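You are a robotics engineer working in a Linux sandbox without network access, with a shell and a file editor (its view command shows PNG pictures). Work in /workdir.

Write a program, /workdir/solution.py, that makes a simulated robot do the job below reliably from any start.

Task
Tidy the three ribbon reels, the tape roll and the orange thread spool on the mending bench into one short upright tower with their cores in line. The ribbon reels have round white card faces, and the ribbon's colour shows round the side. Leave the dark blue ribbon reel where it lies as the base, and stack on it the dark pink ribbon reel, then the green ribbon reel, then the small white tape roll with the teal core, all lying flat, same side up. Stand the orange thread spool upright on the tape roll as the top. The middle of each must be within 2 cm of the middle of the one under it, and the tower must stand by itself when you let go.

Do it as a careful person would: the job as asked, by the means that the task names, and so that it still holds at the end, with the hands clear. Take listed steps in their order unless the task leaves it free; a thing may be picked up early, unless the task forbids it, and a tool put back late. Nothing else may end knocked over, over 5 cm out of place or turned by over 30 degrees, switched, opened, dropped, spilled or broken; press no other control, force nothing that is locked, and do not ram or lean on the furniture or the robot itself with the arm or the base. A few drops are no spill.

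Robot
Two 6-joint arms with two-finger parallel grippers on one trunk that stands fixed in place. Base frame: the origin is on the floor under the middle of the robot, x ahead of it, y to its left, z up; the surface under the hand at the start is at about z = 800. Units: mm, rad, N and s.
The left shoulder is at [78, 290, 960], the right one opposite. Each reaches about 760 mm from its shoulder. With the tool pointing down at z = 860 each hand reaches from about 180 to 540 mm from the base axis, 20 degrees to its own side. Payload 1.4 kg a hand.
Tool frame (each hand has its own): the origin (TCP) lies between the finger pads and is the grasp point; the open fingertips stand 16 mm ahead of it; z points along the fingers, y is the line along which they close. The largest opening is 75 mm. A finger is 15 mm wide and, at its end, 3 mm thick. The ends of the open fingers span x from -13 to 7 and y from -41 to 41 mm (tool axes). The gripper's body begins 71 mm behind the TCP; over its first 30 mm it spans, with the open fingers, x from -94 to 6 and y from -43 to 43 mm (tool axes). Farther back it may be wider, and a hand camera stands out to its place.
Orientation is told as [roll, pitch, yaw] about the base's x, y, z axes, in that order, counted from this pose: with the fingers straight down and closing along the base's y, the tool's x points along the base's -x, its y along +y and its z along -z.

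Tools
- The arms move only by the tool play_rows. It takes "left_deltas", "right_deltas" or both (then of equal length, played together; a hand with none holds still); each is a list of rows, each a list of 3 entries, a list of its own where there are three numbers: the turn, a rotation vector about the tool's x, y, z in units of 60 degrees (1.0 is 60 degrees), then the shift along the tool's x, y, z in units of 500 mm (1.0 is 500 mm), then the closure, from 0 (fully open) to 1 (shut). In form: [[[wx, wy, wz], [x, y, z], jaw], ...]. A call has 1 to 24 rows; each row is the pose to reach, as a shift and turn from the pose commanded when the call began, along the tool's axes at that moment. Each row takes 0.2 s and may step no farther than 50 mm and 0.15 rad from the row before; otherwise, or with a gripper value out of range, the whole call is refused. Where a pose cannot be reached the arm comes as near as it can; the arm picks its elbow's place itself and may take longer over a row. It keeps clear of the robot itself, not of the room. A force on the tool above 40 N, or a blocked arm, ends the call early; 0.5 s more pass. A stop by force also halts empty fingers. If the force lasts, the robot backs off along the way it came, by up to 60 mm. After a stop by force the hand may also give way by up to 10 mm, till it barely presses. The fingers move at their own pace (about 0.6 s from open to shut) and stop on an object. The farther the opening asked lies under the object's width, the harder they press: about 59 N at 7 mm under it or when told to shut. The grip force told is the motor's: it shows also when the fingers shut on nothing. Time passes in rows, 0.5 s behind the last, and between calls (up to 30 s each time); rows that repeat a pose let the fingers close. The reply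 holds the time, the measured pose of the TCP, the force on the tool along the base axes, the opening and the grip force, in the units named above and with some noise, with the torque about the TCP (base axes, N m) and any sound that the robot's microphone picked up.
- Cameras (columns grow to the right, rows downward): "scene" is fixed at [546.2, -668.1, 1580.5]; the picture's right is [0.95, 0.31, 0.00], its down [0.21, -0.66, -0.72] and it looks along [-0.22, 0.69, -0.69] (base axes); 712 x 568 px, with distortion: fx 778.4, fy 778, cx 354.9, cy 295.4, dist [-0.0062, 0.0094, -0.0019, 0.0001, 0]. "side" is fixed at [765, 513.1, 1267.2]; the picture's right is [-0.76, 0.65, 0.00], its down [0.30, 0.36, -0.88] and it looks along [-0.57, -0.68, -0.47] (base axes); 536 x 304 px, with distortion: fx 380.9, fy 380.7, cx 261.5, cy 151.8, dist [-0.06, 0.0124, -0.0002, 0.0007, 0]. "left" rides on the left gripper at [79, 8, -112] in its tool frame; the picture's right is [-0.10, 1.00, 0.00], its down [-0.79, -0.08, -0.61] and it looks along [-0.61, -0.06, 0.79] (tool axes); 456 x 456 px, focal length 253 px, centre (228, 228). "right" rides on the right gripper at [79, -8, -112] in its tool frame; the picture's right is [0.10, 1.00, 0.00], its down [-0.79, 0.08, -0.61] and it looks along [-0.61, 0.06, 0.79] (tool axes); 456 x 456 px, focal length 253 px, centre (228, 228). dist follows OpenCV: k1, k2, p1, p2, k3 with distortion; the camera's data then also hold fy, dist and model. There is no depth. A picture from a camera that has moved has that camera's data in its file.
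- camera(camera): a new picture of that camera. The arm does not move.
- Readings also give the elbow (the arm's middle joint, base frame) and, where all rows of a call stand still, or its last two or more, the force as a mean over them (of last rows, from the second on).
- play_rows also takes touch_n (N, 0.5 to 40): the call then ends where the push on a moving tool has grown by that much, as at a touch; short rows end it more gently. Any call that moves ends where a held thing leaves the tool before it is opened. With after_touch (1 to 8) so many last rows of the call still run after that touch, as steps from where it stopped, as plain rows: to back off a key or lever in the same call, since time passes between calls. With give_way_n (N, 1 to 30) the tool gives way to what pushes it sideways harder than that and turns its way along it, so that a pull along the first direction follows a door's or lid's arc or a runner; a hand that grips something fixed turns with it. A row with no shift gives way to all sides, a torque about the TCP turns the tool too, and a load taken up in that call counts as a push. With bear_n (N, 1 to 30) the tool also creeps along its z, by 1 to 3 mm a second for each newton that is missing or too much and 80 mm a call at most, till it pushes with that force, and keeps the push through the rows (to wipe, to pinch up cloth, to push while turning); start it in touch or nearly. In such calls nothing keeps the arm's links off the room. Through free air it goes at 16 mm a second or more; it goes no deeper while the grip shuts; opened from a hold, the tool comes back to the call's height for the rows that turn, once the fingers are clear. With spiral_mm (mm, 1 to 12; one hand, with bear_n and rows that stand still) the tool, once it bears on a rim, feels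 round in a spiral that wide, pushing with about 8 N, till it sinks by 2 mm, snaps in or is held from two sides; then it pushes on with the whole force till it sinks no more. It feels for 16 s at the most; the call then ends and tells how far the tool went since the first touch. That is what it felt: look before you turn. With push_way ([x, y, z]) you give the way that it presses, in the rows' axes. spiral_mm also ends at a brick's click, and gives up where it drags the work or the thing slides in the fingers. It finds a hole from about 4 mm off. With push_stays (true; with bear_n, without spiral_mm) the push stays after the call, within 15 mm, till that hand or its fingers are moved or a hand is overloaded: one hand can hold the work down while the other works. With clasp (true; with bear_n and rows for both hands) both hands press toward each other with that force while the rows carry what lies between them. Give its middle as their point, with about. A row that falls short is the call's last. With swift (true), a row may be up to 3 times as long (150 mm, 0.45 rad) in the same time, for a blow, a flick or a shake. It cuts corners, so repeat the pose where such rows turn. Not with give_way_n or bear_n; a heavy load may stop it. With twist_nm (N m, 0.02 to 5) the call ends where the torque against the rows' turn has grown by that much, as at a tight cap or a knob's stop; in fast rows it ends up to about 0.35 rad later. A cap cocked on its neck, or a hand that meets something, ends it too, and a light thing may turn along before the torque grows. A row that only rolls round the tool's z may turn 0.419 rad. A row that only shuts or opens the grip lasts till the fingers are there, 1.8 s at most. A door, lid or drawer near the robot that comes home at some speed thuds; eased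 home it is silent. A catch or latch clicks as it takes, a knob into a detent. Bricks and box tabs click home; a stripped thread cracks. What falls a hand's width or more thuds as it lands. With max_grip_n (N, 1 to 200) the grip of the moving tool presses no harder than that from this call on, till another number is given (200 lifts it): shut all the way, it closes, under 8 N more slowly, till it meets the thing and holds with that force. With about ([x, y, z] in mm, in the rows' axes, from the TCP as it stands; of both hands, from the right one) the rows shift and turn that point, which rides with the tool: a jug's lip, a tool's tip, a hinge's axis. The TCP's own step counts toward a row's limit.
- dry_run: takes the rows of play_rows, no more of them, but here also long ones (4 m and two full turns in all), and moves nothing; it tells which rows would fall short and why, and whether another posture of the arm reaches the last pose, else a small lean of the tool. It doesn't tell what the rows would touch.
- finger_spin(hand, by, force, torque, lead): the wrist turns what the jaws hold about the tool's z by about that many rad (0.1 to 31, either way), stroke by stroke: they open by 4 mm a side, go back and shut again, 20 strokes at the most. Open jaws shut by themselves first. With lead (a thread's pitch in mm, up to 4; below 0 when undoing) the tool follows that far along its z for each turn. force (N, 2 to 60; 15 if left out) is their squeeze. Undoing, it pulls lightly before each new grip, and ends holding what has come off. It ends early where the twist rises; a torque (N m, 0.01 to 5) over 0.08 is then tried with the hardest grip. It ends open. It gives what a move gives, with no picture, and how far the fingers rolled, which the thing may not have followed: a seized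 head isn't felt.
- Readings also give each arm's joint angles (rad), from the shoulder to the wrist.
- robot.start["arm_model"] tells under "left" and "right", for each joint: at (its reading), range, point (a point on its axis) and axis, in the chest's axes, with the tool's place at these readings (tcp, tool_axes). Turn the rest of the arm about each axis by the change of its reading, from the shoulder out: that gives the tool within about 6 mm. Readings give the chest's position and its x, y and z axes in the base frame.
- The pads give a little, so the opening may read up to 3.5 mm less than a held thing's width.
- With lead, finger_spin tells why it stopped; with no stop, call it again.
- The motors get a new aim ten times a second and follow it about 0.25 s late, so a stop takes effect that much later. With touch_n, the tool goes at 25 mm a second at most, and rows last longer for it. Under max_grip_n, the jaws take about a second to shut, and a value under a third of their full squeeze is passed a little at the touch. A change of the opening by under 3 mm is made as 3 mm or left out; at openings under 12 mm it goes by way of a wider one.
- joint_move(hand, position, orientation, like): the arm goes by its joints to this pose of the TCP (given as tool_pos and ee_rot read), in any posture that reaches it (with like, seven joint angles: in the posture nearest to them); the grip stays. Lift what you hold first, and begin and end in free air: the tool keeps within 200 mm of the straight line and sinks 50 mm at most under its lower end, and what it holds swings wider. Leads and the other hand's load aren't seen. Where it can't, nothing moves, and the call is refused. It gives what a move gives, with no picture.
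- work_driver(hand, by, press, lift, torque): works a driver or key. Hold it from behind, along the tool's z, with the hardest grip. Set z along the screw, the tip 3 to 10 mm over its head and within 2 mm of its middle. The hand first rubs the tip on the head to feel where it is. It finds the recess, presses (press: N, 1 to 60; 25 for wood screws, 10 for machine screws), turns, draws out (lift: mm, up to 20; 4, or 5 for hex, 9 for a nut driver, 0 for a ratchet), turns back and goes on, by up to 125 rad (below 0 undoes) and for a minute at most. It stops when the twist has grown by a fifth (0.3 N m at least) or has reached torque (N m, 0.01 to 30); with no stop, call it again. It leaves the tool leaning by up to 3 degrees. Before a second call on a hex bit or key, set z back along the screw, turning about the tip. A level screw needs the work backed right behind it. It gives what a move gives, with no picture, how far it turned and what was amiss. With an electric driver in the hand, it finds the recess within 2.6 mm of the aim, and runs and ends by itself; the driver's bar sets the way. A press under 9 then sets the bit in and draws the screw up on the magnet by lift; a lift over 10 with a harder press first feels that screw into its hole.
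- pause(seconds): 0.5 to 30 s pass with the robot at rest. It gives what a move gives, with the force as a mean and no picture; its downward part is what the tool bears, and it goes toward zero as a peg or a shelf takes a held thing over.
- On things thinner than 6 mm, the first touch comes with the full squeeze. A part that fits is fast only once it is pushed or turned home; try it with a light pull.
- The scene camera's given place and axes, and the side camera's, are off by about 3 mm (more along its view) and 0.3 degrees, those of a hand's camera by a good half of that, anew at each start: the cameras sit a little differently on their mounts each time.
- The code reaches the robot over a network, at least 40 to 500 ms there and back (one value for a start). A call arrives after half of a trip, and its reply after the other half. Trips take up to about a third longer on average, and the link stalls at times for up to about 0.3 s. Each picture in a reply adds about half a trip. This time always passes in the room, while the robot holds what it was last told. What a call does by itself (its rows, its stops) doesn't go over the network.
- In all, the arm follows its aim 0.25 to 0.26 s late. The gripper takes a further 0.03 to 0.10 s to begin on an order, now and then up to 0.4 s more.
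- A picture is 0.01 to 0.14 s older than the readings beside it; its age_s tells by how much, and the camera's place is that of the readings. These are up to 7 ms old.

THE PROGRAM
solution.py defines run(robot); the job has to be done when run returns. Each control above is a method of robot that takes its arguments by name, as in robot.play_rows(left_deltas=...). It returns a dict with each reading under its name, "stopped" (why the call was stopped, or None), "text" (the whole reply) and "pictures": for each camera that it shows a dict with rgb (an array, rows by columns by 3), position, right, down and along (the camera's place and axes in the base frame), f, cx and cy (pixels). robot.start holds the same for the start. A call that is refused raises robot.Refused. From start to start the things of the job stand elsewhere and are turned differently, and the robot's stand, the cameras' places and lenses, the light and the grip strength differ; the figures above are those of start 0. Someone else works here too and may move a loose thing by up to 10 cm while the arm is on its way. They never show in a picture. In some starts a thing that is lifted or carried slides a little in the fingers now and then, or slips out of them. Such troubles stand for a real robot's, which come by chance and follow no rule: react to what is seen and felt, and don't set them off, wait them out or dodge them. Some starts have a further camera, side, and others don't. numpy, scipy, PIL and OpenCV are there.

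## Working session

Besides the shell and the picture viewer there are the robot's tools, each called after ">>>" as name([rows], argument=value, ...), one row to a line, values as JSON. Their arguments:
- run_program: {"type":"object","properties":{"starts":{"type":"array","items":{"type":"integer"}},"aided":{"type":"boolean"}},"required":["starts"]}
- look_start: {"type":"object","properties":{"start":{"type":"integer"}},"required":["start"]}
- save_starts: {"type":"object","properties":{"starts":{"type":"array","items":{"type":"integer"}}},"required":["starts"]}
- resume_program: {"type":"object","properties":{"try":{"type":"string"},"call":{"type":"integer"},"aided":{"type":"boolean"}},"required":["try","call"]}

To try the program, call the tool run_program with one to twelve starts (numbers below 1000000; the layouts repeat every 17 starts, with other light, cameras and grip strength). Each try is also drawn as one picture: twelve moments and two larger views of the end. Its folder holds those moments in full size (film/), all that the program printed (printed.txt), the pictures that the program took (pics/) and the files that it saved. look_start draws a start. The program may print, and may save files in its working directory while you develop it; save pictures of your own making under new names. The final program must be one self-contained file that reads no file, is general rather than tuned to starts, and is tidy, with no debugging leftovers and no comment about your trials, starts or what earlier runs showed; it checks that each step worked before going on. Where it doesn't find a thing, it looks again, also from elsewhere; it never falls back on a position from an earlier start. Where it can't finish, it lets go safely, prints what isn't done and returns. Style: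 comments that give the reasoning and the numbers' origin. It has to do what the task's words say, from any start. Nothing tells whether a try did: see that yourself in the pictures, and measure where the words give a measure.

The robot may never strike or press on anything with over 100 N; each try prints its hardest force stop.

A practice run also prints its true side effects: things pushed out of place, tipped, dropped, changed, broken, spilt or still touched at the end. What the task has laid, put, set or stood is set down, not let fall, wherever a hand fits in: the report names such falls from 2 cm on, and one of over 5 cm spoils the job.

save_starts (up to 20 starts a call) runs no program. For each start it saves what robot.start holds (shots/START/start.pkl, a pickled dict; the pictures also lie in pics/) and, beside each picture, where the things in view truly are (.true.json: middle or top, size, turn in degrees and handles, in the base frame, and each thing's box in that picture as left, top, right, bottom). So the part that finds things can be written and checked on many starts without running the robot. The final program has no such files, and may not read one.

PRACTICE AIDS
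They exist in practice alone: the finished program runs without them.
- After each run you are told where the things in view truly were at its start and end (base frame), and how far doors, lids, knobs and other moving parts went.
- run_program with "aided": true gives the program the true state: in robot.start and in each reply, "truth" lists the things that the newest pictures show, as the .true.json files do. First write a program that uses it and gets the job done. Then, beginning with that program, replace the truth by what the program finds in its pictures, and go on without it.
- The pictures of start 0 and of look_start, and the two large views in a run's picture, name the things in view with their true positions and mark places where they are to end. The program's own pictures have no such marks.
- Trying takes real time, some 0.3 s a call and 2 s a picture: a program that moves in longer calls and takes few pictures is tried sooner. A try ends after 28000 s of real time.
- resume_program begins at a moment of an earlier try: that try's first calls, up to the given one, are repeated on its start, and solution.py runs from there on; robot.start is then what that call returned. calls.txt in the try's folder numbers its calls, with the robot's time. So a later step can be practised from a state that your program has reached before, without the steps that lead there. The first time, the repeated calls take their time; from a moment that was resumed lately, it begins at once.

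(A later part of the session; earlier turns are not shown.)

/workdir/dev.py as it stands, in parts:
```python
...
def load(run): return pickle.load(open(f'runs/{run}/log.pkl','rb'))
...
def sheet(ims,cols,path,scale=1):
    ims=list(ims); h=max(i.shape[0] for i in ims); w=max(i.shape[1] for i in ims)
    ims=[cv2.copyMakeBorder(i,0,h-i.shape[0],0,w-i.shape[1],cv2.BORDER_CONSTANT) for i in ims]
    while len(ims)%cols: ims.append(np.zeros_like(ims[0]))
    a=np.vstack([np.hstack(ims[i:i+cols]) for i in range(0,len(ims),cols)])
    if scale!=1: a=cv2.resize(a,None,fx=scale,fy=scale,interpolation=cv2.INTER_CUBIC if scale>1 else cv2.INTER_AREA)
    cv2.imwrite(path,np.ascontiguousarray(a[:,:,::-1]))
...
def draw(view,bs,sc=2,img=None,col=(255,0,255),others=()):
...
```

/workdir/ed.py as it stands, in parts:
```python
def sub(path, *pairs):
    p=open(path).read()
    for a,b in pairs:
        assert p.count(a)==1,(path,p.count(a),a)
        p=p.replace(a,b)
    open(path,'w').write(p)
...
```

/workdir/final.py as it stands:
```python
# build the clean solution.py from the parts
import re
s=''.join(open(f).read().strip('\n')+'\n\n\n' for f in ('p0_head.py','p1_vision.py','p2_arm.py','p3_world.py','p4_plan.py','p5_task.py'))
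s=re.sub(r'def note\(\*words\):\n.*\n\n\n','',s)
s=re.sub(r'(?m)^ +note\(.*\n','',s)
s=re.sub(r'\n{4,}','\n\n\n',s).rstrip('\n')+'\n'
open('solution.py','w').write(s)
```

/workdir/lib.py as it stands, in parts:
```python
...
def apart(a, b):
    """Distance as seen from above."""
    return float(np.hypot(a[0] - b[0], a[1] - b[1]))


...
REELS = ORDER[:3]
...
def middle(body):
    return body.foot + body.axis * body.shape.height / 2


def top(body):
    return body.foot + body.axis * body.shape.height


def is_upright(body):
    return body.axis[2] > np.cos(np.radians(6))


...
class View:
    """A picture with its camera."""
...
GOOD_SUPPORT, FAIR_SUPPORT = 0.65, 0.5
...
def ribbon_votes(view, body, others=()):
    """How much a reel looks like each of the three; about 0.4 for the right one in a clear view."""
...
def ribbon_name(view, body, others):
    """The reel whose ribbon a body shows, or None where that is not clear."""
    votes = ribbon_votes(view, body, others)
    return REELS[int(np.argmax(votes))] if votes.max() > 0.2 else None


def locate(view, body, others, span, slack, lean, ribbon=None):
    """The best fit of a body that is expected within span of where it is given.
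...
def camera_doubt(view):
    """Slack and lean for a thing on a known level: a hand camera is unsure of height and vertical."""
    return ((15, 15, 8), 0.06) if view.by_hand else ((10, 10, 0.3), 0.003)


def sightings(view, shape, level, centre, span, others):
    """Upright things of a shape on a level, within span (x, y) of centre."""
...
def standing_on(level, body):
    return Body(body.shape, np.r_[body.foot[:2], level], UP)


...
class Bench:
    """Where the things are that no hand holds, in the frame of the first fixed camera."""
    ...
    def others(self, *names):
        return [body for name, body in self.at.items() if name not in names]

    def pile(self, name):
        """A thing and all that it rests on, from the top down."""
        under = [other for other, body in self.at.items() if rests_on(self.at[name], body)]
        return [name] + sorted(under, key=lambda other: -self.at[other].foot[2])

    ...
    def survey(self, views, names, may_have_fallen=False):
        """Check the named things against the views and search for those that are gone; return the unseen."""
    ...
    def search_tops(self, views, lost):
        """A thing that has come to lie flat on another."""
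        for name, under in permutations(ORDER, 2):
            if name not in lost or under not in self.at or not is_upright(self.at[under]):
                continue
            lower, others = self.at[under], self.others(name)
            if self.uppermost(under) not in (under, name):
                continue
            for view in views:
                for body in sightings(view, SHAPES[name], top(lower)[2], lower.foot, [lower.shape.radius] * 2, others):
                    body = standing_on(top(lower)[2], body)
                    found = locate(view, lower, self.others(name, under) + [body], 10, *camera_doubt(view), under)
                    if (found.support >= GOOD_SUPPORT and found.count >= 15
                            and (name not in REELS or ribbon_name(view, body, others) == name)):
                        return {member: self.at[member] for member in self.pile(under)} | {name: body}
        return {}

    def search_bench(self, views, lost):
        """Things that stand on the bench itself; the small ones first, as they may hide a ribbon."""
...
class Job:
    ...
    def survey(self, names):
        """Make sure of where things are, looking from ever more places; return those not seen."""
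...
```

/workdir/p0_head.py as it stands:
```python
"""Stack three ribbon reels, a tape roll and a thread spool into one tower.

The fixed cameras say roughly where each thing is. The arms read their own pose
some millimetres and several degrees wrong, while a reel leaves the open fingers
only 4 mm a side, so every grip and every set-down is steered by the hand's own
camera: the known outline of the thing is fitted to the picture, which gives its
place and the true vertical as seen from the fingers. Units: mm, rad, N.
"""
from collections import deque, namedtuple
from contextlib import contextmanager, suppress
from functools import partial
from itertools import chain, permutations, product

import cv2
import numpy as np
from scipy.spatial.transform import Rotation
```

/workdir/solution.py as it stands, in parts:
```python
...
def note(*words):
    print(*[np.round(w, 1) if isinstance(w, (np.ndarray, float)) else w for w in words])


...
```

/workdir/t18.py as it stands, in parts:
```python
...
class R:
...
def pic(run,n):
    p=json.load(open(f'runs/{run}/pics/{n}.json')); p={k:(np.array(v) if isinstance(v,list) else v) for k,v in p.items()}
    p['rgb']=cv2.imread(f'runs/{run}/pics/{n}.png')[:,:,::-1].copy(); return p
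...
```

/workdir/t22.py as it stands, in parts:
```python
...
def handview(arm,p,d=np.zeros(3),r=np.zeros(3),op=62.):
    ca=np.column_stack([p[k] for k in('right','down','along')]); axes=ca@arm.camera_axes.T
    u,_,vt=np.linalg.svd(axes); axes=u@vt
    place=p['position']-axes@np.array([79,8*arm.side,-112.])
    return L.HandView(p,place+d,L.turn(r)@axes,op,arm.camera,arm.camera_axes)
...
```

```bash
cd /workdir && cat p5_task.py
```

```text
# ---------------------------------------------------------------- the job

class Setback(Exception):
    """A step did not work out; the job looks at the bench again and goes on from what it sees."""


def note(*words):
    print(*[np.round(w, 1) if isinstance(w, (np.ndarray, float)) else w for w in words])


@contextmanager
def shunning(arm, pose):
    """Remember a pose at which a step fails, so that the next plan prefers another."""
    try:
        yield
    except (Setback, Halted):
        arm.shunned.append(pose)
        raise


class Load:
    """A thing in the fingers."""

    def __init__(self, name, plan, hold, source, spot):
        self.name, self.arm, self.grip, self.hold = name, plan.arm, plan.grip, hold
        self.source, self.stance = source, plan.stance
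        # Where on the bench it is to be set down; None where it goes onto the tower.
        self.spot = spot
        self.setbacks = 0

    @property
    def body(self):
        return self.arm.from_tool(self.hold)

    @property
    def is_held(self):
        return self.arm.jaw == 1 and self.arm.opening > 8


class Job:
    # Four transfers take eight steps; the rest is for relays and for mending what goes wrong.
    MOST_STEPS = 30
    # Where a hand goes to look for what the fixed cameras do not show: x, y and its lean in degrees.
    # Leaning by 40, it sees the 300 mm ahead of it past its fingers; by 10, the bench under it.
    LOOKOUTS = ((520, -150, 40), (380, -120, 10), (260, -130, 10), (480, -200, 10),
                (520, 150, 40), (380, 120, 10), (260, 130, 10), (480, 200, 10))

    def __init__(self, robot):
        self.robot = robot
        self.arms = [Arm(robot, hand) for hand in ("left", "right")]
        views = {name: View(robot.start["pictures"][name])
                 for name in ("scene", "side") if name in robot.start["pictures"]}
        self.bench = Bench(list(views.values()))
        self.bench.survey(views.values(), ORDER)
        # The fixed cameras' places, moved so that they agree on the things.
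        self.eyes = {name: view.eye - self.bench.camera_error(view) for name, view in views.items()}
        self.lookouts = deque(self.LOOKOUTS)
        self.load = None
        # Whether anything may have happened to the things since they were last seen.
        self.shaken = False
        # How often in a row no way was found to move the next thing.
        self.impasses = 0
        self.troubles = (Setback, Halted, robot.Refused)

    # ---- getting about

    def travel(self, arm, goal, axes):
        hold = self.load.hold if self.load and self.load.arm is arm else None
        arm.follow(way(arm, goal, axes, hold, self.bench.others(), self.bench.wall), 18.0 if hold else 30.0)

    def rise(self, arm, height):
        arm.go(raised(arm.place, arm.axes, height), arm.axes)

    def park(self, *arms):
        """Beside the work and above everything, out of the other arm's and the cameras' way."""
        for arm in arms:
            if not arm.parked:
                place = np.array([290.0, 440.0 * arm.side, BENCH_Z + 170])
                self.travel(arm, place, hand_turn(arm.bearing(place), np.radians(10)))
                arm.renew_aim()
                arm.parked = True

    def clear_for(self, arm):
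        self.park(*(other for other in self.arms if other is not arm))

    # ---- looking

    def views(self, *hand_views):
        """The given views and then the fixed cameras', each taken only when it is asked for."""
        fixed = (View(self.robot.camera(camera=name)["pictures"][name], eye) for name, eye in self.eyes.items())
        for view in chain(hand_views, fixed):
            view.carried = [self.load.body] if self.load else []
            yield view

    def survey(self, names):
        """Make sure of where things are, looking from ever more places; return those not seen."""
        lost = self.bench.survey(self.views(), names)
        if lost:
            note("  hidden", lost)
            self.park(*self.arms)
            lost = self.bench.survey(self.views(), lost, may_have_fallen=True)
        for x, y, tilt in self.lookouts:
            if lost:
                note("  lookout", x, y, lost)
                arm = self.arms[y < 0]
                self.clear_for(arm)
                self.travel(arm, np.array([x, y, BENCH_Z + 150]), hand_turn(0.0, np.radians(tilt)))
                view = arm.look()
                # The hand may lean up to 6 degrees otherwise than read, which lifts far things off the bench.
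                pitched = [arm.view(view.picture, pitch) for pitch in (0.0, 0.05, -0.05, 0.1, -0.1)]
                lost = self.bench.survey([view], self.bench.survey(pitched, lost), may_have_fallen=True)
        note("survey", {n[:5]: np.round(b.foot).astype(int).tolist() for n, b in self.bench.at.items()}, lost)
        return lost

    def glance(self, names, *hand_views):
        """Look whether loose things have been moved meanwhile. What the arm hides is taken to have stayed."""
        before, tower = dict(self.bench.at), self.bench.tower()
        names = [name for name in names if name not in tower or len(tower) == 1]
        self.bench.survey(self.views(*hand_views), names)
        return [name for name in names if apart(before[name].foot, self.bench.at[name].foot) > 15]

    def forget(self, name):
        """Have a loose thing searched for afresh, as a mere check might keep to a false sighting."""
        if name not in self.bench.tower():
            del self.bench.at[name]

    def neighbours(self, name):
        return self.bench.others(name) + ([self.load.body] if self.load else [])

    def see(self, arm, view, name, first=False):
        """Fit a resting thing in a hand picture and correct the arm's pose by it; return the corrected view."""
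        body, others = self.bench.at[name], self.neighbours(name)
        stacked = len(self.bench.pile(name)) > 1
        # At first the errors of the arm and the fixed camera add up to nearly 30 mm and some degrees.
        # Later looks know just where to expect the thing, but the hand's shadow dims its edges.
        doubt = (28, (15, 15, 5 if stacked else 15), 0.06) if first else (8, 4.0, 0.003)
        found = locate(view, body, others, *doubt, name if stacked else None)
        note("  see", name, "off", found.body.foot - body.foot, "lean", np.degrees(swing(found.body.axis, body.axis)), "sup", round(found.support * 100), found.count)
        if (found.support < (GOOD_SUPPORT if first else FAIR_SUPPORT) or found.count < 20
                or (stacked and abs(found.body.foot[2] - body.foot[2]) > 13)):
            self.forget(name)
            raise Setback(f"the {name} is not where it was")
        truly = ribbon_name(view, found.body, others)
        if truly not in (None, name) and truly in self.bench.at:
            # The close view knows better than the fixed cameras did.
            self.bench.at[name], self.bench.at[truly] = self.bench.at[truly], body
            raise Setback(f"what was taken for the {name} is the {truly}")
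        arm.correct(found.body, body)
        return arm.view(view.picture)

    def see_load(self, just_gripped=False):
        """Take a picture and look whether the held thing has slid or turned in the fingers.

        White on white leaves a fit loose, so each freer explanation has to be clearly better.
        """
        load, arm = self.load, self.load.arm
        if not load.is_held:
            raise Setback(f"the {load.name} is not in the fingers")
        view, guess, others = arm.look(), load.body, self.bench.others()
        kept = fit(view, guess, 2.0 if just_gripped else 0.05, 0.002, others, 2.0)
        best = kept
        for lean, pivots, gain in ((0.002, [0], 0.12), (0.2, [-0.35, 0, 0.35], 0.17)):
            if best.support > 0.8:
                break
            guesses = []
            for pivot, slide, creep in product(pivots, (0, 7, 14), (-5, 0, 5)):
                axis = turn(pivot * arm.axes[:, 1]) @ guess.axis
                centre = middle(guess) + approach_frame(arm.axes) @ [creep, 0, -slide]
                guesses.append(Body(guess.shape, centre - axis * guess.shape.height / 2, axis))
            found = max((fit(view, body, 5.0, lean, others, 4.0) for body in guesses), key=lambda f: f.support)
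            if found.support > max(best.support + gain, GOOD_SUPPORT):
                best = found
        note("  held off", best.body.foot - guess.foot, "lean", np.degrees(swing(best.body.axis, UP)), "sup", round(kept.support * 100), round(best.support * 100), best.count, "w", arm.opening)
        if best.support < FAIR_SUPPORT and load.spot is None:
            load.spot = load.source
            raise Setback(f"the {load.name} does not sit well in the fingers")
        if best is not kept or just_gripped:
            load.hold = arm.to_tool(best.body)
        return view

    def measure(self, view, name, span):
        """Note where a stacked thing stands, from a hand picture whose pose is known; tell whether it showed."""
        body = self.bench.at[name]
        found = locate(view, body, self.neighbours(name), span, (8, 8, 1.5), 0.01, name)
        note("  measure", name, found.body.foot - body.foot, "sup", round(found.support * 100), found.count)
        # Of the tape roll, white on white, little more than its core may show.
        if found.support < GOOD_SUPPORT or found.count < (10 if body.shape is TAPE else 20):
            return False
        self.bench.at[name] = standing_on(body.foot[2], found.body)
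        return True

    def take_bearings(self, arm, view, name):
        """Correct the arm's pose at a first look at a thing; return the corrected view and what to steer by.

        That is the highest reel in its pile: a reel shows the most edges, and its ribbon tells which it is.
        """
        pile = self.bench.pile(name) if is_upright(self.bench.at[name]) else []
        mark = next((member for member in pile if member in REELS), name)
        view = self.see(arm, view, mark, first=True)
        if mark != name and not self.measure(view, name, 12):
            raise Setback(f"the {name} is not where it was")
        return view, mark

    # ---- picking up

    def fetch(self):
        """Pick up the next thing of the tower, or whatever lies in the way."""
        name, may_stack = next_move(self.arms, self.bench)
        plan, spot = plan_move(self.arms, self.bench, name, may_stack)
        if plan is None and SHAPES[name] is SPOOL and not is_upright(self.bench.at[name]):
            # The wrist cannot roll half round, but a spool stands as well on its other end.
            self.bench.at[name] = end_for_end(self.bench.at[name])
            plan, spot = plan_move(self.arms, self.bench, name, may_stack)
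        self.impasses = 0 if plan else self.impasses + 1
        if plan is None:
            self.forget(name)
            raise Setback(f"no hand can bring the {name} to its place")
        arm, grip, body = plan.arm, plan.grip, self.bench.at[name]
        note("PLAN", name, arm.hand, "cost", float(plan.cost), "tilt", np.degrees(np.arccos(-plan.hold.axis[2])), "grip", grip.ahead, "spot", spot and spot.foot)
        self.clear_for(arm)
        arm.forget_half()
        arm.jaw = 1 - grip.opening / FULL_OPENING

        def pose(height=0.0):
            return reachable_pose(arm, plan.hold, self.bench.at[name], plan.stance, height)

        with shunning(arm, pose()):
            self.travel(arm, *pose(LOOK_HEIGHT))
            expected = arm.place
            view, mark = self.take_bearings(arm, arm.look(), name)
            # A large correction may as well mean that the thing itself has been moved.
            moved = self.glance([name]) if apart(expected, arm.place) > 15 else []
            moved = moved or self.glance([other for other in self.bench.at if other != name], view)
            if moved:
                raise Setback(f"the {moved[0]} has been moved")
            # Line up with the fingertips just over the thing, where a sideways step still harms nothing.
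            # Of the 4 mm that a reel leaves each finger, a third may be used up there, and 3 mm below.
            self.steer(arm, mark, partial(pose, 2 * extent(body)[1] - grip.tips + 12), (4.0, 1.3, 6.0))
            self.steer(arm, mark, pose, (grip.leeway, 3.0, grip.leeway))

        # The fingers will push the thing to the middle between them.
        hold = arm.to_tool(self.bench.at.pop(name))
        hold.foot[1] -= middle(hold)[1]
        self.load = Load(name, plan, hold, body, spot)
        arm.set_jaws(0.0, max_grip_n=GRIP_FORCE)
        self.rise(arm, 25.0)
        self.glance(list(self.bench.at), self.see_load(just_gripped=True))

    def steer(self, arm, name, pose, leeway):
        """Bring the hand to pose() by what its camera shows of a resting thing."""
        arm.go(*pose())
        for tries_left in range(5, -1, -1):
            self.see(arm, self.see_load() if self.load else arm.look(), name)
            note("   miss", arm.miss(pose()[0]))
            # Friction may make the hand hunt round its goal; the leeway has a margin of half again.
            if arm.settle(*pose(), np.multiply(leeway, 1.0 if tries_left > 2 else 1.5)):
                return
        raise Setback(f"the hand did not get into place at the {name}")

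    # ---- setting down

    def stance_at(self, target, leave_out, most_lean):
        """A stance for setting the load down; let go while leaning a little, it settles by itself."""
        load = self.load
        for lean in sorted(np.radians(np.arange(-most_lean, most_lean + 1, 4)), key=abs):
            stance = best_stance(load.arm, load.hold, load.grip.opening, target, OFFER_HEIGHT,
                                 self.bench.others(*leave_out), self.bench.wall, lean)
            if stance:
                return stance
        return None

    def offer(self, target, stance, height):
        """The hand's pose with the load's lowest edge that high over target."""
        load = self.load
        axes = reachable_pose(load.arm, load.hold, target, stance, height)[1]
        dip = target.shape.radius * np.linalg.norm(np.cross(axes @ load.hold.axis, target.axis))
        return reachable_pose(load.arm, load.hold, target._replace(foot=target.foot + dip * UP), stance, height)

    def deliver(self):
        """Stand the held thing on the tower if that is its turn and can be done, else on the bench."""
        load, tower = self.load, self.bench.tower()
        if (load.spot is None and load.setbacks < 3 and tower and ORDER[len(tower)] == load.name
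                and self.bench.uppermost(tower[-1]) == tower[-1]):
            stance = self.stance_at(self.tower_top(), tower, 4)
            if stance:
                with shunning(load.arm, self.offer(self.tower_top(), stance, 0.0)):
                    return self.stack(tower, stance)
        near = (load.spot or load.source).foot
        spots = sorted(self.bench.free_spots(load.hold.shape), key=lambda spot: apart(spot.foot, near))
        # A spool topples from 30 degrees on, and sooner as it rocks; the flat things cannot.
        for most_lean, spot in product((4, 12) if load.hold.shape is SPOOL else (4, 32), spots):
            stance = self.stance_at(spot, (), most_lean)
            if stance:
                return self.set_aside(spot, stance)
        # What the hand has come from, it can go back to.
        return self.set_aside(load.source, load.stance)

    def tower_top(self):
        return Body(self.load.hold.shape, top(self.bench.at[self.bench.tower()[-1]]), UP)

    def stack(self, tower, stance):
        arm, name = self.load.arm, self.load.name
        arm.forget_half()
        place, axes = self.offer(self.tower_top(), stance, OFFER_HEIGHT)
        # With the fingers over 16 mm up the load, the ribbon under it would leave the picture,
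        # whose edge sinks by 1 mm for every 3 mm that the hand stays back.
        back = 3 * max(0.0, self.load.grip.tips - 16.0)
        self.travel(arm, place - back * approach_frame(axes)[:, 0], axes)
        _, mark = self.take_bearings(arm, self.see_load(), tower[-1])
        if self.bench.tower() != tower:
            raise Setback(f"the {tower[-1]} is out of line")
        # Line up while still clear of the tower: a sideways step in touch would drag it along.
        target = self.tower_top()
        self.steer(arm, mark, partial(self.offer, target, stance, 12.0), (2.5, 2.0, 5.0))
        self.set_down(target, stance, 0.0)
        if not self.measure(arm.look(), name, 14):
            raise Setback(f"the {name} is not where it was put")

    def set_aside(self, spot, stance):
        self.travel(self.load.arm, *self.offer(spot, stance, 20.0))
        self.see_load()
        # Nothing shows the bench's height here, so the soft arm aims a little below it.
        self.set_down(spot, stance, 2.0)

    def set_down(self, target, stance, press):
        load, arm = self.load, self.load.arm
        pose = partial(self.offer, target._replace(foot=target.foot - press * UP), stance, 0.0)
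        arm.go(*pose())
        self.see_load()
        for _ in range(2):
            note("   down", arm.miss(pose()[0]))
            gap = arm.miss(pose()[0])[2] - press
            if gap > 2.5:
                arm.go(arm.place - gap * UP, arm.axes)
        self.bench.at[load.name] = standing_on(target.foot[2], load.body)
        arm.set_jaws(load.grip.opening)
        self.load = None
        self.rise(arm, target.shape.height + 15)

    # ---- the whole

    def regroup(self):
        """After a setback: get clear of the things and look at all of them again."""
        # A look that has misled once would do so again from the same place.
        self.lookouts.rotate(-1)
        load = self.load
        if load and load.arm.jaw == 1:
            # This also gives the fingers time to shut, if the thing has left them.
            self.rise(load.arm, 15.0)
        if load and load.is_held:
            load.setbacks += 1
            if self.bench.survey(self.views(load.arm.look()), [name for name in ORDER if name != load.name]):
                load.setbacks += 1
        else:
            self.withdraw()

    def withdraw(self):
        self.load = None
        for arm in self.arms:
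            if not arm.parked:
                self.rise(arm, 45.0)
        self.park(*self.arms)

    def step(self):
        """Pick up or set down one thing; tell whether there is more that can be done."""
        if self.shaken:
            self.regroup()
        if self.load:
            self.shaken = False
            self.deliver()
            return True
        tower = self.bench.tower()
        if tower == ORDER:
            # Only with the hands away does it show whether the tower stands by itself.
            self.park(*self.arms)
        lost = self.survey([name for name in ORDER if self.shaken or tower == ORDER or name not in tower])
        self.shaken = False
        for name in lost:
            self.bench.at.pop(name, None)
        tower = self.bench.tower()
        if tower == ORDER or ORDER[len(tower)] in lost or self.impasses >= 3:
            return False
        self.fetch()
        return True

    def build(self):
        """Work until the tower stands or nothing more helps, and end with the hands empty and away."""
        for arm in self.arms:
            arm.renew_aim()
        for _ in range(self.MOST_STEPS):
            try:
                if not self.step():
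                    break
            except self.troubles as trouble:
                print("Setback:", trouble)
                self.shaken = True
        for _ in range(3):
            with suppress(*self.troubles):
                if self.load and self.load.is_held:
                    self.load.spot = self.load.source
                    self.deliver()
                return self.withdraw()


def run(robot):
    job = Job(robot)
    job.build()
    undone = ORDER[len(job.bench.tower()):]
    print("Not done: " + ", ".join(undone) + " not in the tower." if undone else "The tower stands.")
```

```bash
cd /workdir && cat t18.py t22.py t23.py looks.py; ls runs/022_start102 runs/022_start102/pics
```

```text
from dev import *
import time
class R:
    Refused=KeyError
    def __init__(s,st): s.start=st
def pic(run,n):
    p=json.load(open(f'runs/{run}/pics/{n}.json')); p={k:(np.array(v) if isinstance(v,list) else v) for k,v in p.items()}
    p['rgb']=cv2.imread(f'runs/{run}/pics/{n}.png')[:,:,::-1].copy(); return p
if __name__=='__main__':
    j=L.Job(R(pickle.load(open('shots/777001/start.pkl','rb')))); b=j.bench
    print('wall',b.wall,{n:x.foot.round() for n,x in b.at.items()})
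    for n in L.ORDER[1:4]:
        b.at[n]=L.Body(L.SHAPES[n],L.top(b.at[b.tower()[-1]]),L.UP)
    del b.at['spool']
    print(b.survey([L.View(pic('015_start777001','117_scene'))],['spool']), b.at['spool'].foot,b.wall)
    for a in j.arms: print(a.hand,a.base,a.upper,a.fore,a.link,a.wrist,a.shoulder_out)
    body=b.at['spool']
    for a in j.arms:
      for grip in L.GRIPS[L.SPOOL]:
        for tilt in np.radians([40,45,50,55,60,65]):
            hold=L.planned_hold(L.SPOOL,grip,tilt); hand=L.hand_points(grip.opening,a.camera); br=a.bearing(body.foot)
            row=[]
            for dy in (-20,-10,0,10,20,30):
                place,axes=L.hand_pose(hold,body,br+np.radians(dy),0)
                pts=hand@axes.T; stops=np.linspace(place,L.raised(place,axes,65),4)
                row.append('%4.0f/%4.0f b%3.0f w%3.0f'%(a.spare(stops[0],axes),a.spare(stops[-1],axes),place[2]+pts[hand[:,2]<-40,2].min()-800,L.room(np.vstack(stops[:,None]+pts),b.others('spool'),b.wall)))
            print(a.hand,grip.ahead,round(np.degrees(tilt)),' | '.join(row))
from t18 import *
j=L.Job(R(pickle.load(open('shots/1/start.pkl','rb')))); b=j.bench
for n in L.ORDER[1:4]: b.at[n]=L.Body(L.SHAPES[n],L.top(b.at[b.tower()[-1]]),L.UP)
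del b.at['spool']
def handview(arm,p,d=np.zeros(3),r=np.zeros(3),op=62.):
    ca=np.column_stack([p[k] for k in('right','down','along')]); axes=ca@arm.camera_axes.T
    u,_,vt=np.linalg.svd(axes); axes=u@vt
    place=p['position']-axes@np.array([79,8*arm.side,-112.])
    return L.HandView(p,place+d,L.turn(r)@axes,op,arm.camera,arm.camera_axes)
if __name__=='__main__':
    rng=np.random.default_rng(0)
    for n in ('146_left','180_left'):
        p=pic('021_start18',n)
        for k in range(6):
            v=handview(j.arms[0],p,rng.normal(0,4,3)*(k>0),rng.normal(0,.025,3)*(k>0))
            out=[]
            for foot in L.likely_places(v,L.SPOOL.marks,800,L.BENCH_MIDDLE,L.BENCH_SPAN,6):
                f=L.fit(v,L.Body(L.SPOOL,foot,L.UP),*L.camera_doubt(v),b.others())
                if L.apart(foot,[759,-67])<70: out.append('%s->%s s%.2f n%d %s'%(foot[:2],f.body.foot.round(),f.support,f.count,L.is_real(v,f,b.others())))
            print(n,k,out)
    for n in ('160_right','169_right'):
        p=pic('021_start18',n)
        for k in range(5):
            v=handview(j.arms[1],p,rng.normal(0,4,3)*(k>0),rng.normal(0,.025,3)*(k>0),42.)
            ly=L.lying_spool(v,b.others())
            if ly:
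                f=L.fit(v,ly,1,0.01,b.others(),2.0); c=np.median(L.side_colours(v,ly,b.others())[0],axis=0)
                print(n,k,L.middle(ly),v.project(L.middle(ly)),f.support,f.count,c,L.hue(c))
            else: print(n,k,None)
from t18 import *
import glob,re,os
TR={}
for s in range(17):
    for f in glob.glob(f'shots/{s}/pics/*.true.json'):
        for t in json.load(open(f))['things']:
            if t['name']=='thread spool': TR[s]=np.array([*t['centre'][:2],800.])
if __name__=='__main__':
    seen=set(); rows=[]
    for d in sorted(glob.glob('runs/0*')):
        s=int(d.split('start')[1])
        if s in seen: continue
        seen.add(s)
        for c in ('scene','side','left','right'):
            if not os.path.exists(f'{d}/pics/000_{c}.png'): continue
            v=L.View(pic(d[5:],'000_'+c)); v.by_hand=c in('left','right')
            f=L.locate(v,L.Body(L.SPOOL,TR[s%17],L.UP),[],20,*L.camera_doubt(v))
            if f.support>.7 and f.count>35:
                col=np.median(L.side_colours(v,f.body)[0],axis=0); rows.append((*L.hue(col),L.hue(col)@[1,-1],*col,s,len(c)))
    a=np.array(rows); print(len(a)); print(np.percentile(a[:,:6],[0,1,5,25,50,75,95,99,100],axis=0))
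    print(a[np.argsort(-a[:,1])[:6]])
    im=pic('021_start18','160_right')['rgb'].astype(float)
    for n,(x,y) in dict(tag=(124,248),press=(70,262),press2=(60,345),wood=(200,100)).items(): print(n,im[y,x],L.hue(im[y-1:y+2,x-1:x+2].mean((0,1))))
    im=pic('021_start18','146_left')['rgb'].astype(float)
    for n,(x,y) in dict(spool=(111,193),patch=(325,185),wood=(200,100)).items(): print(n,im[y,x],L.hue(im[y-1:y+2,x-1:x+2].mean((0,1))))


def run(robot):
    job = Job(robot)
    for arm in job.arms:
        arm.renew_aim()
    for x, y, tilt in job.lookouts:
        arm = job.arms[y < 0]
        job.clear_for(arm)
        job.travel(arm, np.array([x, y, BENCH_Z + 150]), hand_turn(0.0, np.radians(tilt)))
        arm.look()
    job.withdraw()
runs/022_start102:
calls.txt
film
film.png
pics
printed.txt
solution.py

runs/022_start102/pics:
000_left.json
000_left.png
000_right.json
000_right.png
000_scene.json
000_scene.png
000_side.json
000_side.png
007_right.json
007_right.png
010_right.json
010_right.png
013_right.json
013_right.png
015_right.json
015_right.png
022_left.json
022_left.png
024_left.json
024_left.png
027_left.json
027_left.png
029_left.json
029_left.png
```

```bash
cd /workdir && cat p0_head.py p1_vision.py p2_arm.py p3_world.py p4_plan.py p5_task.py > lib.py && python3 final.py && cat dev.py | head -40 && ls shots && nproc && cat > t28.py <<'E'
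from t18 import *
from t22 import handview
import glob,os,copy,sys
from multiprocessing import Pool
def one(s):
    j=L.Job(R(pickle.load(open(f'shots/{s%17}/start.pkl','rb'))))
    truth=dict(j.bench.at); wall=j.bench.wall; out=[]
    for f in sorted(glob.glob(f'runs/022_start{s}/pics/*.png')):
        n=os.path.basename(f)[:-4]
        if n.startswith('000'): continue
        arm=j.arms[n.endswith('right')]
        p=pic(f'022_start{s}',n)
        v0=handview(arm,p,op=75.)
        views=[handview(arm,p,r=v0.across*a,op=75.) for a in (0,.05,-.05,.1,-.1)]
        row=[]
        for name in L.ORDER:
            b=copy.copy(j.bench); b.at={k:v for k,v in truth.items() if k!=name}
            lost=b.survey([v0],b.survey(views,[name]),may_have_fallen=True)
            if lost: row.append('   -  ')
            else:
                d=L.apart(L.middle(b.at[name]),L.middle(truth[name]))
                row.append('%4.0f%s '%(d,' ' if L.is_upright(b.at[name]) else 'L')+('' if d<45 else str(b.at[name].foot.round())))
        out.append(f'{s} {n:10s} '+' '.join(row))
    return out
if __name__=='__main__':
    with Pool(4) as P:
        for o in P.map(one,[102,103,106,107,112,113,114,118]): print('\n'.join(o))
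E
time python3 t28.py
```

```text
import pickle,numpy as np,cv2
np.set_printoptions(precision=2,suppress=True,linewidth=200)
def load(run): return pickle.load(open(f'runs/{run}/log.pkl','rb'))
def pics(log,names=('left','right')):
    last=log[0][2]
    for n,k,r in log:
        if 'time_s' in r: last=r
        for c,p in r.get('pictures',{}).items():
            if c in names: yield c,p,last,r.get('truth')
def sheet(ims,cols,path,scale=1):
    ims=list(ims); h=max(i.shape[0] for i in ims); w=max(i.shape[1] for i in ims)
    ims=[cv2.copyMakeBorder(i,0,h-i.shape[0],0,w-i.shape[1],cv2.BORDER_CONSTANT) for i in ims]
    while len(ims)%cols: ims.append(np.zeros_like(ims[0]))
    a=np.vstack([np.hstack(ims[i:i+cols]) for i in range(0,len(ims),cols)])
    if scale!=1: a=cv2.resize(a,None,fx=scale,fy=scale,interpolation=cv2.INTER_CUBIC if scale>1 else cv2.INTER_AREA)
    cv2.imwrite(path,np.ascontiguousarray(a[:,:,::-1]))
import json,lib as L
SH={'ribbon reel':'REEL','surgical tape roll':'TAPE','thread spool':'SPOOL'}
def bodies(truth):
    out=[]
    for t in truth:
        if t['name'] in SH:
            s=getattr(L,SH[t['name']]); out.append((L.Body(s,np.array([*t['centre'][:2],t['foot_top_z'][0]],float),L.UP),t))
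    return out
def draw(view,bs,sc=2,img=None,col=(255,0,255),others=()):
    im=cv2.resize(np.clip(view.rgb,0,255).astype(np.uint8),None,fx=sc,fy=sc,interpolation=cv2.INTER_CUBIC) if img is None else img
    for b in bs:
        e=L.match_edges(view,b,others,2.)
        if e is None: continue
        for p,o,c in zip(view.project(e[0]),e[2],e[3]):
            cv2.circle(im,tuple(np.round((p+.5)*sc-.5).astype(int).tolist()),1,col if abs(o)<1 and c>.06 else (255,0,0),-1)
    return im
0
1
10
11
12
13
14
15
16
2
3
4
5
6
7
777001
8
9
2
Still running in the background as job /tmp/bash_jobs.1000/e82fac20fa2a (pid 8389).
```

```bash
cd /workdir && tail -n 66 /tmp/bash_jobs.1000/e82fac20fa2a/stdout; cat /tmp/bash_jobs.1000/e82fac20fa2a/stderr; md5sum solution.py; grep -c "note(" solution.py
```

```text
9
2
102 007_right    14    340  [619.  78. 800.]  289  [619.  78. 800.]    -      9  
102 010_right    43      9      -      7      -  
102 013_right   290  [ 379. -157.  824.]    8     11     15      8  
102 015_right     8      -      -      -      6  
102 022_left     14      -      -      -      -  
102 024_left     22    315  [631.  28. 800.]  313  [631.  28. 800.]   21     21  
102 027_left     29     24     21     27      -  
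102 029_left     11      -      -     13     11  
103 009_right    10      -      -      -      5  
103 012_right    11      4      -     18     20  
103 014_right   138  [402. -69. 824.]   12     22      -      -  
103 017_right    12      8      -      -     15  
103 024_left     25      -      -     20     33  
103 026_left     42     22     21     21      -  
103 029_left      -     23     23     39      -  
103 032_left     21      -     17     19     42  
106 008_right     -      -      -      -      -  
106 010_right     7      4      -     14      2  
106 013_right     -      3     17      -      4  
106 015_right     -      -      -      -      6  
106 022_left      -      -      -     21      -  
106 024_left     26      -     32     36      -  
106 027_left     36     30     50  [497. 233. 800.]   45  [571. 166. 800.]   38  
106 030_left     12      -     21     23      -  
107 008_right     -      -      -      -      5  
107 010_right     6      8      9      -      9  
107 013_right   180  [ 344. -140.  824.]   10      9      -     11  
107 015_right     -      -      -      -      3  
107 023_left      -      -      -      -      -  
107 026_left    150  [443. 155. 824.]    -     18     14     28  
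107 028_left     21     29     19      -      -  
107 031_left      -      -     18     14      -  
112 009_right    16      -      -      -     15  
112 011_right    28     24     22     28     28  
112 014_right     -     30     29     35      -  
112 017_right    14     13      -      -     17  
112 024_left      -      -      -      -      -  
112 027_left     14      -     14     14     15  
112 029_left    164  [336. -38. 824.]   16     16     16      -  
112 032_left      9      -      -     11      -  
113 009_right     9     10      -     13     12  
113 012_right    89  [ 525. -106.  824.]    9      6      -      -  
113 014_right     5      7    118  [604.  -1. 800.]    -      -  
113 017_right     4      6      -      7      3  
113 024_left     13      -     11     10     13  
113 027_left      -     19     14     18     10  
113 029_left     41      -     16     13      -  
113 032_left     14      -     12     32     36L 
114 009_right    12      -      -      -     10  
114 012_right   218  [465. -90. 824.]   13      -      -     17  
114 014_right     -     14     18      -      -  
114 017_right    12     10      -      -     18  
114 024_left      4      -      -      7      2  
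114 027_left    221  [ 470. -102.  824.]    3      5     48  [752. 225. 800.]    -  
114 029_left    245  [441. 181. 824.]    9      8      -      -  
114 032_left      5      -      3      7      3  
118 008_right   168  [ 597. -126.  824.]   12      -      -     11  
118 010_right     4     11    339  [ 658. -104.  800.]   17      -  
118 013_right   165  [433. 161. 824.]    -     16      -      -  
118 016_right     8      3      -      -      6  
118 023_left      -      -      -      7     40  
118 026_left      8     74  [ 670. -157.  800.]    8      2      -  
118 028_left    156  [435. 152. 824.]  117  [566. -10. 800.]    6      -      -  
118 031_left     11     16      8      6     32  

real	17m8.901s
user	32m43.129s
sys	0m5.920s
ff19e49af5c4622a655c0a38c48a2f82  solution.py
0
```

```bash
cd /workdir && cat > t29.py <<'E'
from t18 import *
from t22 import handview
import copy
from itertools import permutations
cases=[(102,'013_right','blue reel'),(103,'014_right','blue reel'),(107,'013_right','blue reel'),(113,'012_right','blue reel'),(118,'008_right','blue reel'),(114,'027_left','blue reel'),
(102,'007_right','pink reel'),(102,'024_left','pink reel'),(113,'014_right','green reel'),(118,'010_right','green reel'),(118,'026_left','pink reel'),(118,'028_left','pink reel')]
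ims=[]
for s,n,name in cases:
    j=L.Job(R(pickle.load(open(f'shots/{s%17}/start.pkl','rb'))))
    truth=dict(j.bench.at); arm=j.arms[n.endswith('right')]; p=pic(f'022_start{s}',n)
    v0=handview(arm,p,op=75.); im=None
    print(s,n,name,{k[:5]:v.foot[:2].round().tolist() for k,v in truth.items()})
    for a in (0,.05,-.05,.1,-.1):
        v=handview(arm,p,r=v0.across*a,op=75.)
        b=copy.copy(j.bench); b.at={k:x for k,x in truth.items() if k!=name}
        if name=='blue reel':
            f=b.search_tops([v],[name])
            if f:
                under=[k for k in f if k!=name][0]; lower=b.at[under]
                for body in L.sightings(v,L.REEL,824,lower.foot,[34]*2,b.others(name)):
                    st=L.standing_on(824,body); fl=L.locate(v,lower,b.others(name,under)+[st],10,*L.camera_doubt(v),under)
                    print('   pitch',a,'on',under,'fit',body.foot,body.axis,'votes fit',L.ribbon_votes(v,body,b.others(name)),'forced',L.ribbon_votes(v,st,b.others(name)),'lower',fl.body.foot,fl.support,fl.count)
                    if im is None: im=draw(v,[st,fl.body],1)
        else:
            f=b.search_bench([v],[name])
            if f:
                for body in L.sightings(v,L.REEL,800,L.BENCH_MIDDLE,L.BENCH_SPAN,b.others()):
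                    if L.apart(body.foot,f[name].foot)<1:
                        print('   pitch',a,'fit',body.foot,body.axis,'votes',L.ribbon_votes(v,body,b.others()))
                        if im is None: im=draw(v,[body],1)
    if im is not None: ims.append(im)
sheet(ims,4,'viz/a.png')
E
time python3 t29.py
```

```text
102 013_right blue reel {'spool': [526.0, -28.0], 'tape ': [485.0, 146.0], 'blue ': [572.0, 59.0], 'pink ': [381.0, -165.0], 'green': [333.0, 123.0]}
   pitch 0 on pink reel fit [ 379.33 -157.26  806.08] [ 0.   -0.02  1.  ] votes fit [-0.01  0.08 -0.05] forced [ 0.23 -0.14 -0.1 ] lower [ 381.01 -157.08  805.38] 1.0 49
103 014_right blue reel {'spool': [689.0, -108.0], 'tape ': [546.0, 160.0], 'blue ': [523.0, -3.0], 'pink ': [414.0, -56.0], 'green': [426.0, 242.0]}
   pitch 0 on pink reel fit [401.73 -68.9  808.32] [ 0.06 -0.03  1.  ] votes fit [ 0.03  0.38 -0.29] forced [ 0.21 -0.14 -0.09] lower [411.46 -68.09 799.2 ] 0.851063829787234 40
107 013_right blue reel {'spool': [511.0, -85.0], 'tape ': [422.0, 244.0], 'blue ': [347.0, 40.0], 'pink ': [352.0, -148.0], 'green': [450.0, 157.0]}
   pitch 0 on green reel fit [445.   161.98 811.48] [-0.02 -0.01  1.  ] votes fit [-0.35 -0.23  0.46] forced [ 0.36 -0.21 -0.17] lower [444.46 161.81 812.08] 1.0 58
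   pitch 0.05 on pink reel fit [ 343.74 -139.82  803.1 ] [0.04 0.   1.  ] votes fit [-0.    0.33 -0.22] forced [ 0.27 -0.16 -0.12] lower [ 345.38 -139.31  801.98] 1.0 44
113 012_right blue reel {'spool': [662.0, 12.0], 'tape ': [641.0, 113.0], 'blue ': [541.0, -18.0], 'pink ': [533.0, -113.0], 'green': [558.0, 107.0]}
   pitch 0 on pink reel fit [ 525.41 -105.68  807.19] [0.02 0.   1.  ] votes fit [ 0.08  0.36 -0.31] forced [ 0.27 -0.15 -0.13] lower [ 527.4  -105.05  805.43] 1.0 51
   pitch 0.05 on green reel fit [543.47 106.9  800.56] [ 0.03 -0.    1.  ] votes fit [-0.2  -0.32  0.39] forced [ 0.33 -0.17 -0.17] lower [546.71 110.89 796.56] 0.9852941176470589 67
118 008_right blue reel {'spool': [698.0, -105.0], 'tape ': [630.0, 142.0], 'blue ': [497.0, 9.0], 'pink ': [607.0, -119.0], 'green': [441.0, 157.0]}
   pitch 0.1 on pink reel fit [ 597.4  -125.67  800.48] [0.05 0.01 1.  ] votes fit [ 0.02  0.43 -0.32] forced [ 0.24 -0.19 -0.08] lower [ 600.73 -126.01  796.86] 0.9333333333333333 56
114 027_left blue reel {'spool': [622.0, -35.0], 'tape ': [703.0, 222.0], 'blue ': [641.0, 39.0], 'pink ': [469.0, -101.0], 'green': [454.0, 184.0]}
   pitch 0 on pink reel fit [ 470.49 -101.53  803.32] [ 0.   -0.02  1.  ] votes fit [0. 0. 0.] forced [ 0.45 -0.23 -0.24] lower [ 470.77 -101.98  803.41] 1.0 62
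   pitch 0.05 on pink reel fit [461.2  -97.86 803.09] [ 0.04 -0.02  1.  ] votes fit [-0.08  0.47 -0.25] forced [ 0.45 -0.22 -0.25] lower [ 463.09 -101.44  800.07] 1.0 59
   pitch -0.05 on pink reel fit [ 478.03 -101.93  807.63] [-0.05 -0.02  1.  ] votes fit [-0.    0.01 -0.  ] forced [ 0.4  -0.2  -0.21] lower [ 477.66 -101.57  808.31] 1.0 59
   pitch 0.1 on pink reel fit [454.94 -99.95 797.23] [ 0.09 -0.02  1.  ] votes fit [-0.08  0.47 -0.25] forced [ 0.45 -0.22 -0.24] lower [ 455.68 -101.61  796.25] 0.9868421052631579 75
102 007_right pink reel {'spool': [526.0, -28.0], 'tape ': [485.0, 146.0], 'blue ': [572.0, 59.0], 'pink ': [381.0, -165.0], 'green': [333.0, 123.0]}
   pitch -0.1 fit [618.63  78.17 801.81] [-0.1  -0.07  0.99] votes [ 0.14  0.02 -0.13]
102 024_left pink reel {'spool': [526.0, -28.0], 'tape ': [485.0, 146.0], 'blue ': [572.0, 59.0], 'pink ': [381.0, -165.0], 'green': [333.0, 123.0]}
   pitch -0.1 fit [630.62  27.95 804.04] [-0.1   0.12  0.99] votes [-0.  0.  0.]
113 014_right green reel {'spool': [662.0, 12.0], 'tape ': [641.0, 113.0], 'blue ': [541.0, -18.0], 'pink ': [533.0, -113.0], 'green': [558.0, 107.0]}
   pitch -0.1 fit [604.44  -1.14 805.36] [-0.11  0.01  0.99] votes [ 0.03 -0.   -0.02]
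118 010_right green reel {'spool': [698.0, -105.0], 'tape ': [630.0, 142.0], 'blue ': [497.0, 9.0], 'pink ': [607.0, -119.0], 'green': [441.0, 157.0]}
   pitch -0.1 fit [ 658.42 -103.56  803.34] [-0.01 -0.03  1.  ] votes [-0.    0.06 -0.04]
118 026_left pink reel {'spool': [698.0, -105.0], 'tape ': [630.0, 142.0], 'blue ': [497.0, 9.0], 'pink ': [607.0, -119.0], 'green': [441.0, 157.0]}
   pitch -0.1 fit [ 670.35 -157.37  806.64] [-0.07  0.04  1.  ] votes [ 0.01  0.35 -0.25]
118 028_left pink reel {'spool': [698.0, -105.0], 'tape ': [630.0, 142.0], 'blue ': [497.0, 9.0], 'pink ': [607.0, -119.0], 'green': [441.0, 157.0]}
   pitch -0.1 fit [565.84  -9.51 805.53] [-0.1   0.05  0.99] votes [ 0.05  0.   -0.04]
real	0m49.214s
user	1m0.855s
sys	0m1.570s
```

```bash
cd /workdir && python3 - <<'E'
from ed import sub
sub('p3_world.py',
("""                    body = standing_on(top(lower)[2], body)
                    found = locate(view, lower, self.others(name, under) + [body], 10, *camera_doubt(view), under)
                    if (found.support >= GOOD_SUPPORT and found.count >= 15
                            and (name not in REELS or ribbon_name(view, body, others) == name)):
                        return {member: self.at[member] for member in self.pile(under)} | {name: body}
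""",
"""                    # The outline may have slid onto the lower thing itself, so that has to show under it.
                    found = locate(view, lower, self.others(name, under) + [body], 10, *camera_doubt(view), under)
                    if (found.support >= GOOD_SUPPORT and found.count >= 15
                            and (name not in REELS or ribbon_name(view, body, others) == name)):
                        return ({member: self.at[member] for member in self.pile(under)}
                                | {name: standing_on(top(lower)[2], body)})
"""))
E
cat p0_head.py p1_vision.py p2_arm.py p3_world.py p4_plan.py p5_task.py > lib.py
cat > t30.py <<'E'
from t18 import *
from t22 import handview
import copy,glob,os
from multiprocessing import Pool
def one(s):
    j=L.Job(R(pickle.load(open(f'shots/{s%17}/start.pkl','rb'))))
    truth=dict(j.bench.at); out=[]; n_=0
    for f in sorted(glob.glob(f'runs/022_start{s}/pics/*.png')):
        n=os.path.basename(f)[:-4]
        if n.startswith('000'): continue
        arm=j.arms[n.endswith('right')]; p=pic(f'022_start{s}',n); v0=handview(arm,p,op=75.)
        for a in (0,.1):
            v=handview(arm,p,r=v0.across*a,op=75.)
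            for name in ('blue reel','tape roll'):
                b=copy.copy(j.bench); b.at={k:x for k,x in truth.items() if k!=name}
                r=b.search_tops([v],[name]); n_+=1
                if r: out.append((s,n,a,name,list(r)))
    return n_,out
if __name__=='__main__':
    cv2.setNumThreads(1)
    with Pool(2) as P:
        for o in P.map(one,[102,103,107,113,114,118]): print(o)
E
export OMP_NUM_THREADS=1 OPENBLAS_NUM_THREADS=1; time python3 t30.py
# true cases: the top of a finished tower in the last fixed pictures of an earlier run
cat > t31.py <<'E'
from t18 import *
import copy,glob,os
for d in sorted(glob.glob('runs/015_start*'))[:8]:
    s=int(d.split('start')[1]); j=L.Job(R(pickle.load(open(f'shots/{s%17}/start.pkl','rb'))))
    base=L.Bench([L.View(pic(d[5:],'000_scene'))]); base.survey([L.View(pic(d[5:],'000_scene'))],L.ORDER)
    row=[]
    for f in sorted(glob.glob(d+'/pics/*_scene.png'))[1:]:
        n=os.path.basename(f)[:-4]; b=copy.copy(base); b.at={k:x for k,x in base.at.items() if k!='pink reel'}
        r=b.search_tops([L.View(pic(d[5:],n))],['pink reel']); row.append('P' if r else '.')
    print(d,''.join(row))
E
time python3 t31.py
```

```text
(32, [])
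(32, [])
(32, [])
(32, [(113, '032_left', 0, 'tape roll', ['green reel', 'tape roll'])])
(32, [])
(32, [])
runs/015_start250007 ...P.....
runs/015_start333333 ..........
runs/015_start480021 ...........
runs/015_start612345 ...PP...
runs/015_start7013 ......PPP...
runs/015_start7014 ....PP.....
runs/015_start7015 ..P.....
runs/015_start7016 ...........
real	0m20.878s
user	0m35.018s
sys	0m0.451s

real	0m35.493s
user	0m34.151s
sys	0m1.077s
```

```bash
cd /workdir && python3 final.py && md5sum solution.py && wc -l solution.py && grep -n -E "note\(|truth|open\(|pickle|imwrite|savez" solution.py; python3 -m pyflakes solution.py 2>&1 | head; python3 - <<'E'
import ast,re
s=open('/workdir/solution.py').read(); t=ast.parse(s)
names=set()
for n in ast.walk(t):
    if isinstance(n,(ast.FunctionDef,ast.ClassDef)): names.add(n.name)
    elif isinstance(n,ast.Name) and isinstance(n.ctx,ast.Store): names.add(n.id)
    elif isinstance(n,ast.alias): names.add(n.asname or n.name)
    elif isinstance(n,ast.Attribute) and isinstance(n.ctx,ast.Store): names.add(n.attr)
print([n for n in names if len(re.findall(r'\b'+n+r'\b',s))<2], max(map(len,s.splitlines())))
print([ (n,n%17) for n in range(8500,8524)])
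E
cp solution.py final_b.py
```

```text
00ae8f7890a9b21a9d8293b7a1372b7a  solution.py
1631 solution.py
python3.13: No module named pyflakes
['run'] 120
[(8500, 0), (8501, 1), (8502, 2), (8503, 3), (8504, 4), (8505, 5), (8506, 6), (8507, 7), (8508, 8), (8509, 9), (8510, 10), (8511, 11), (8512, 12), (8513, 13), (8514, 14), (8515, 15), (8516, 16), (8517, 0), (8518, 1), (8519, 2), (8520, 3), (8521, 4), (8522, 5), (8523, 6)]
```

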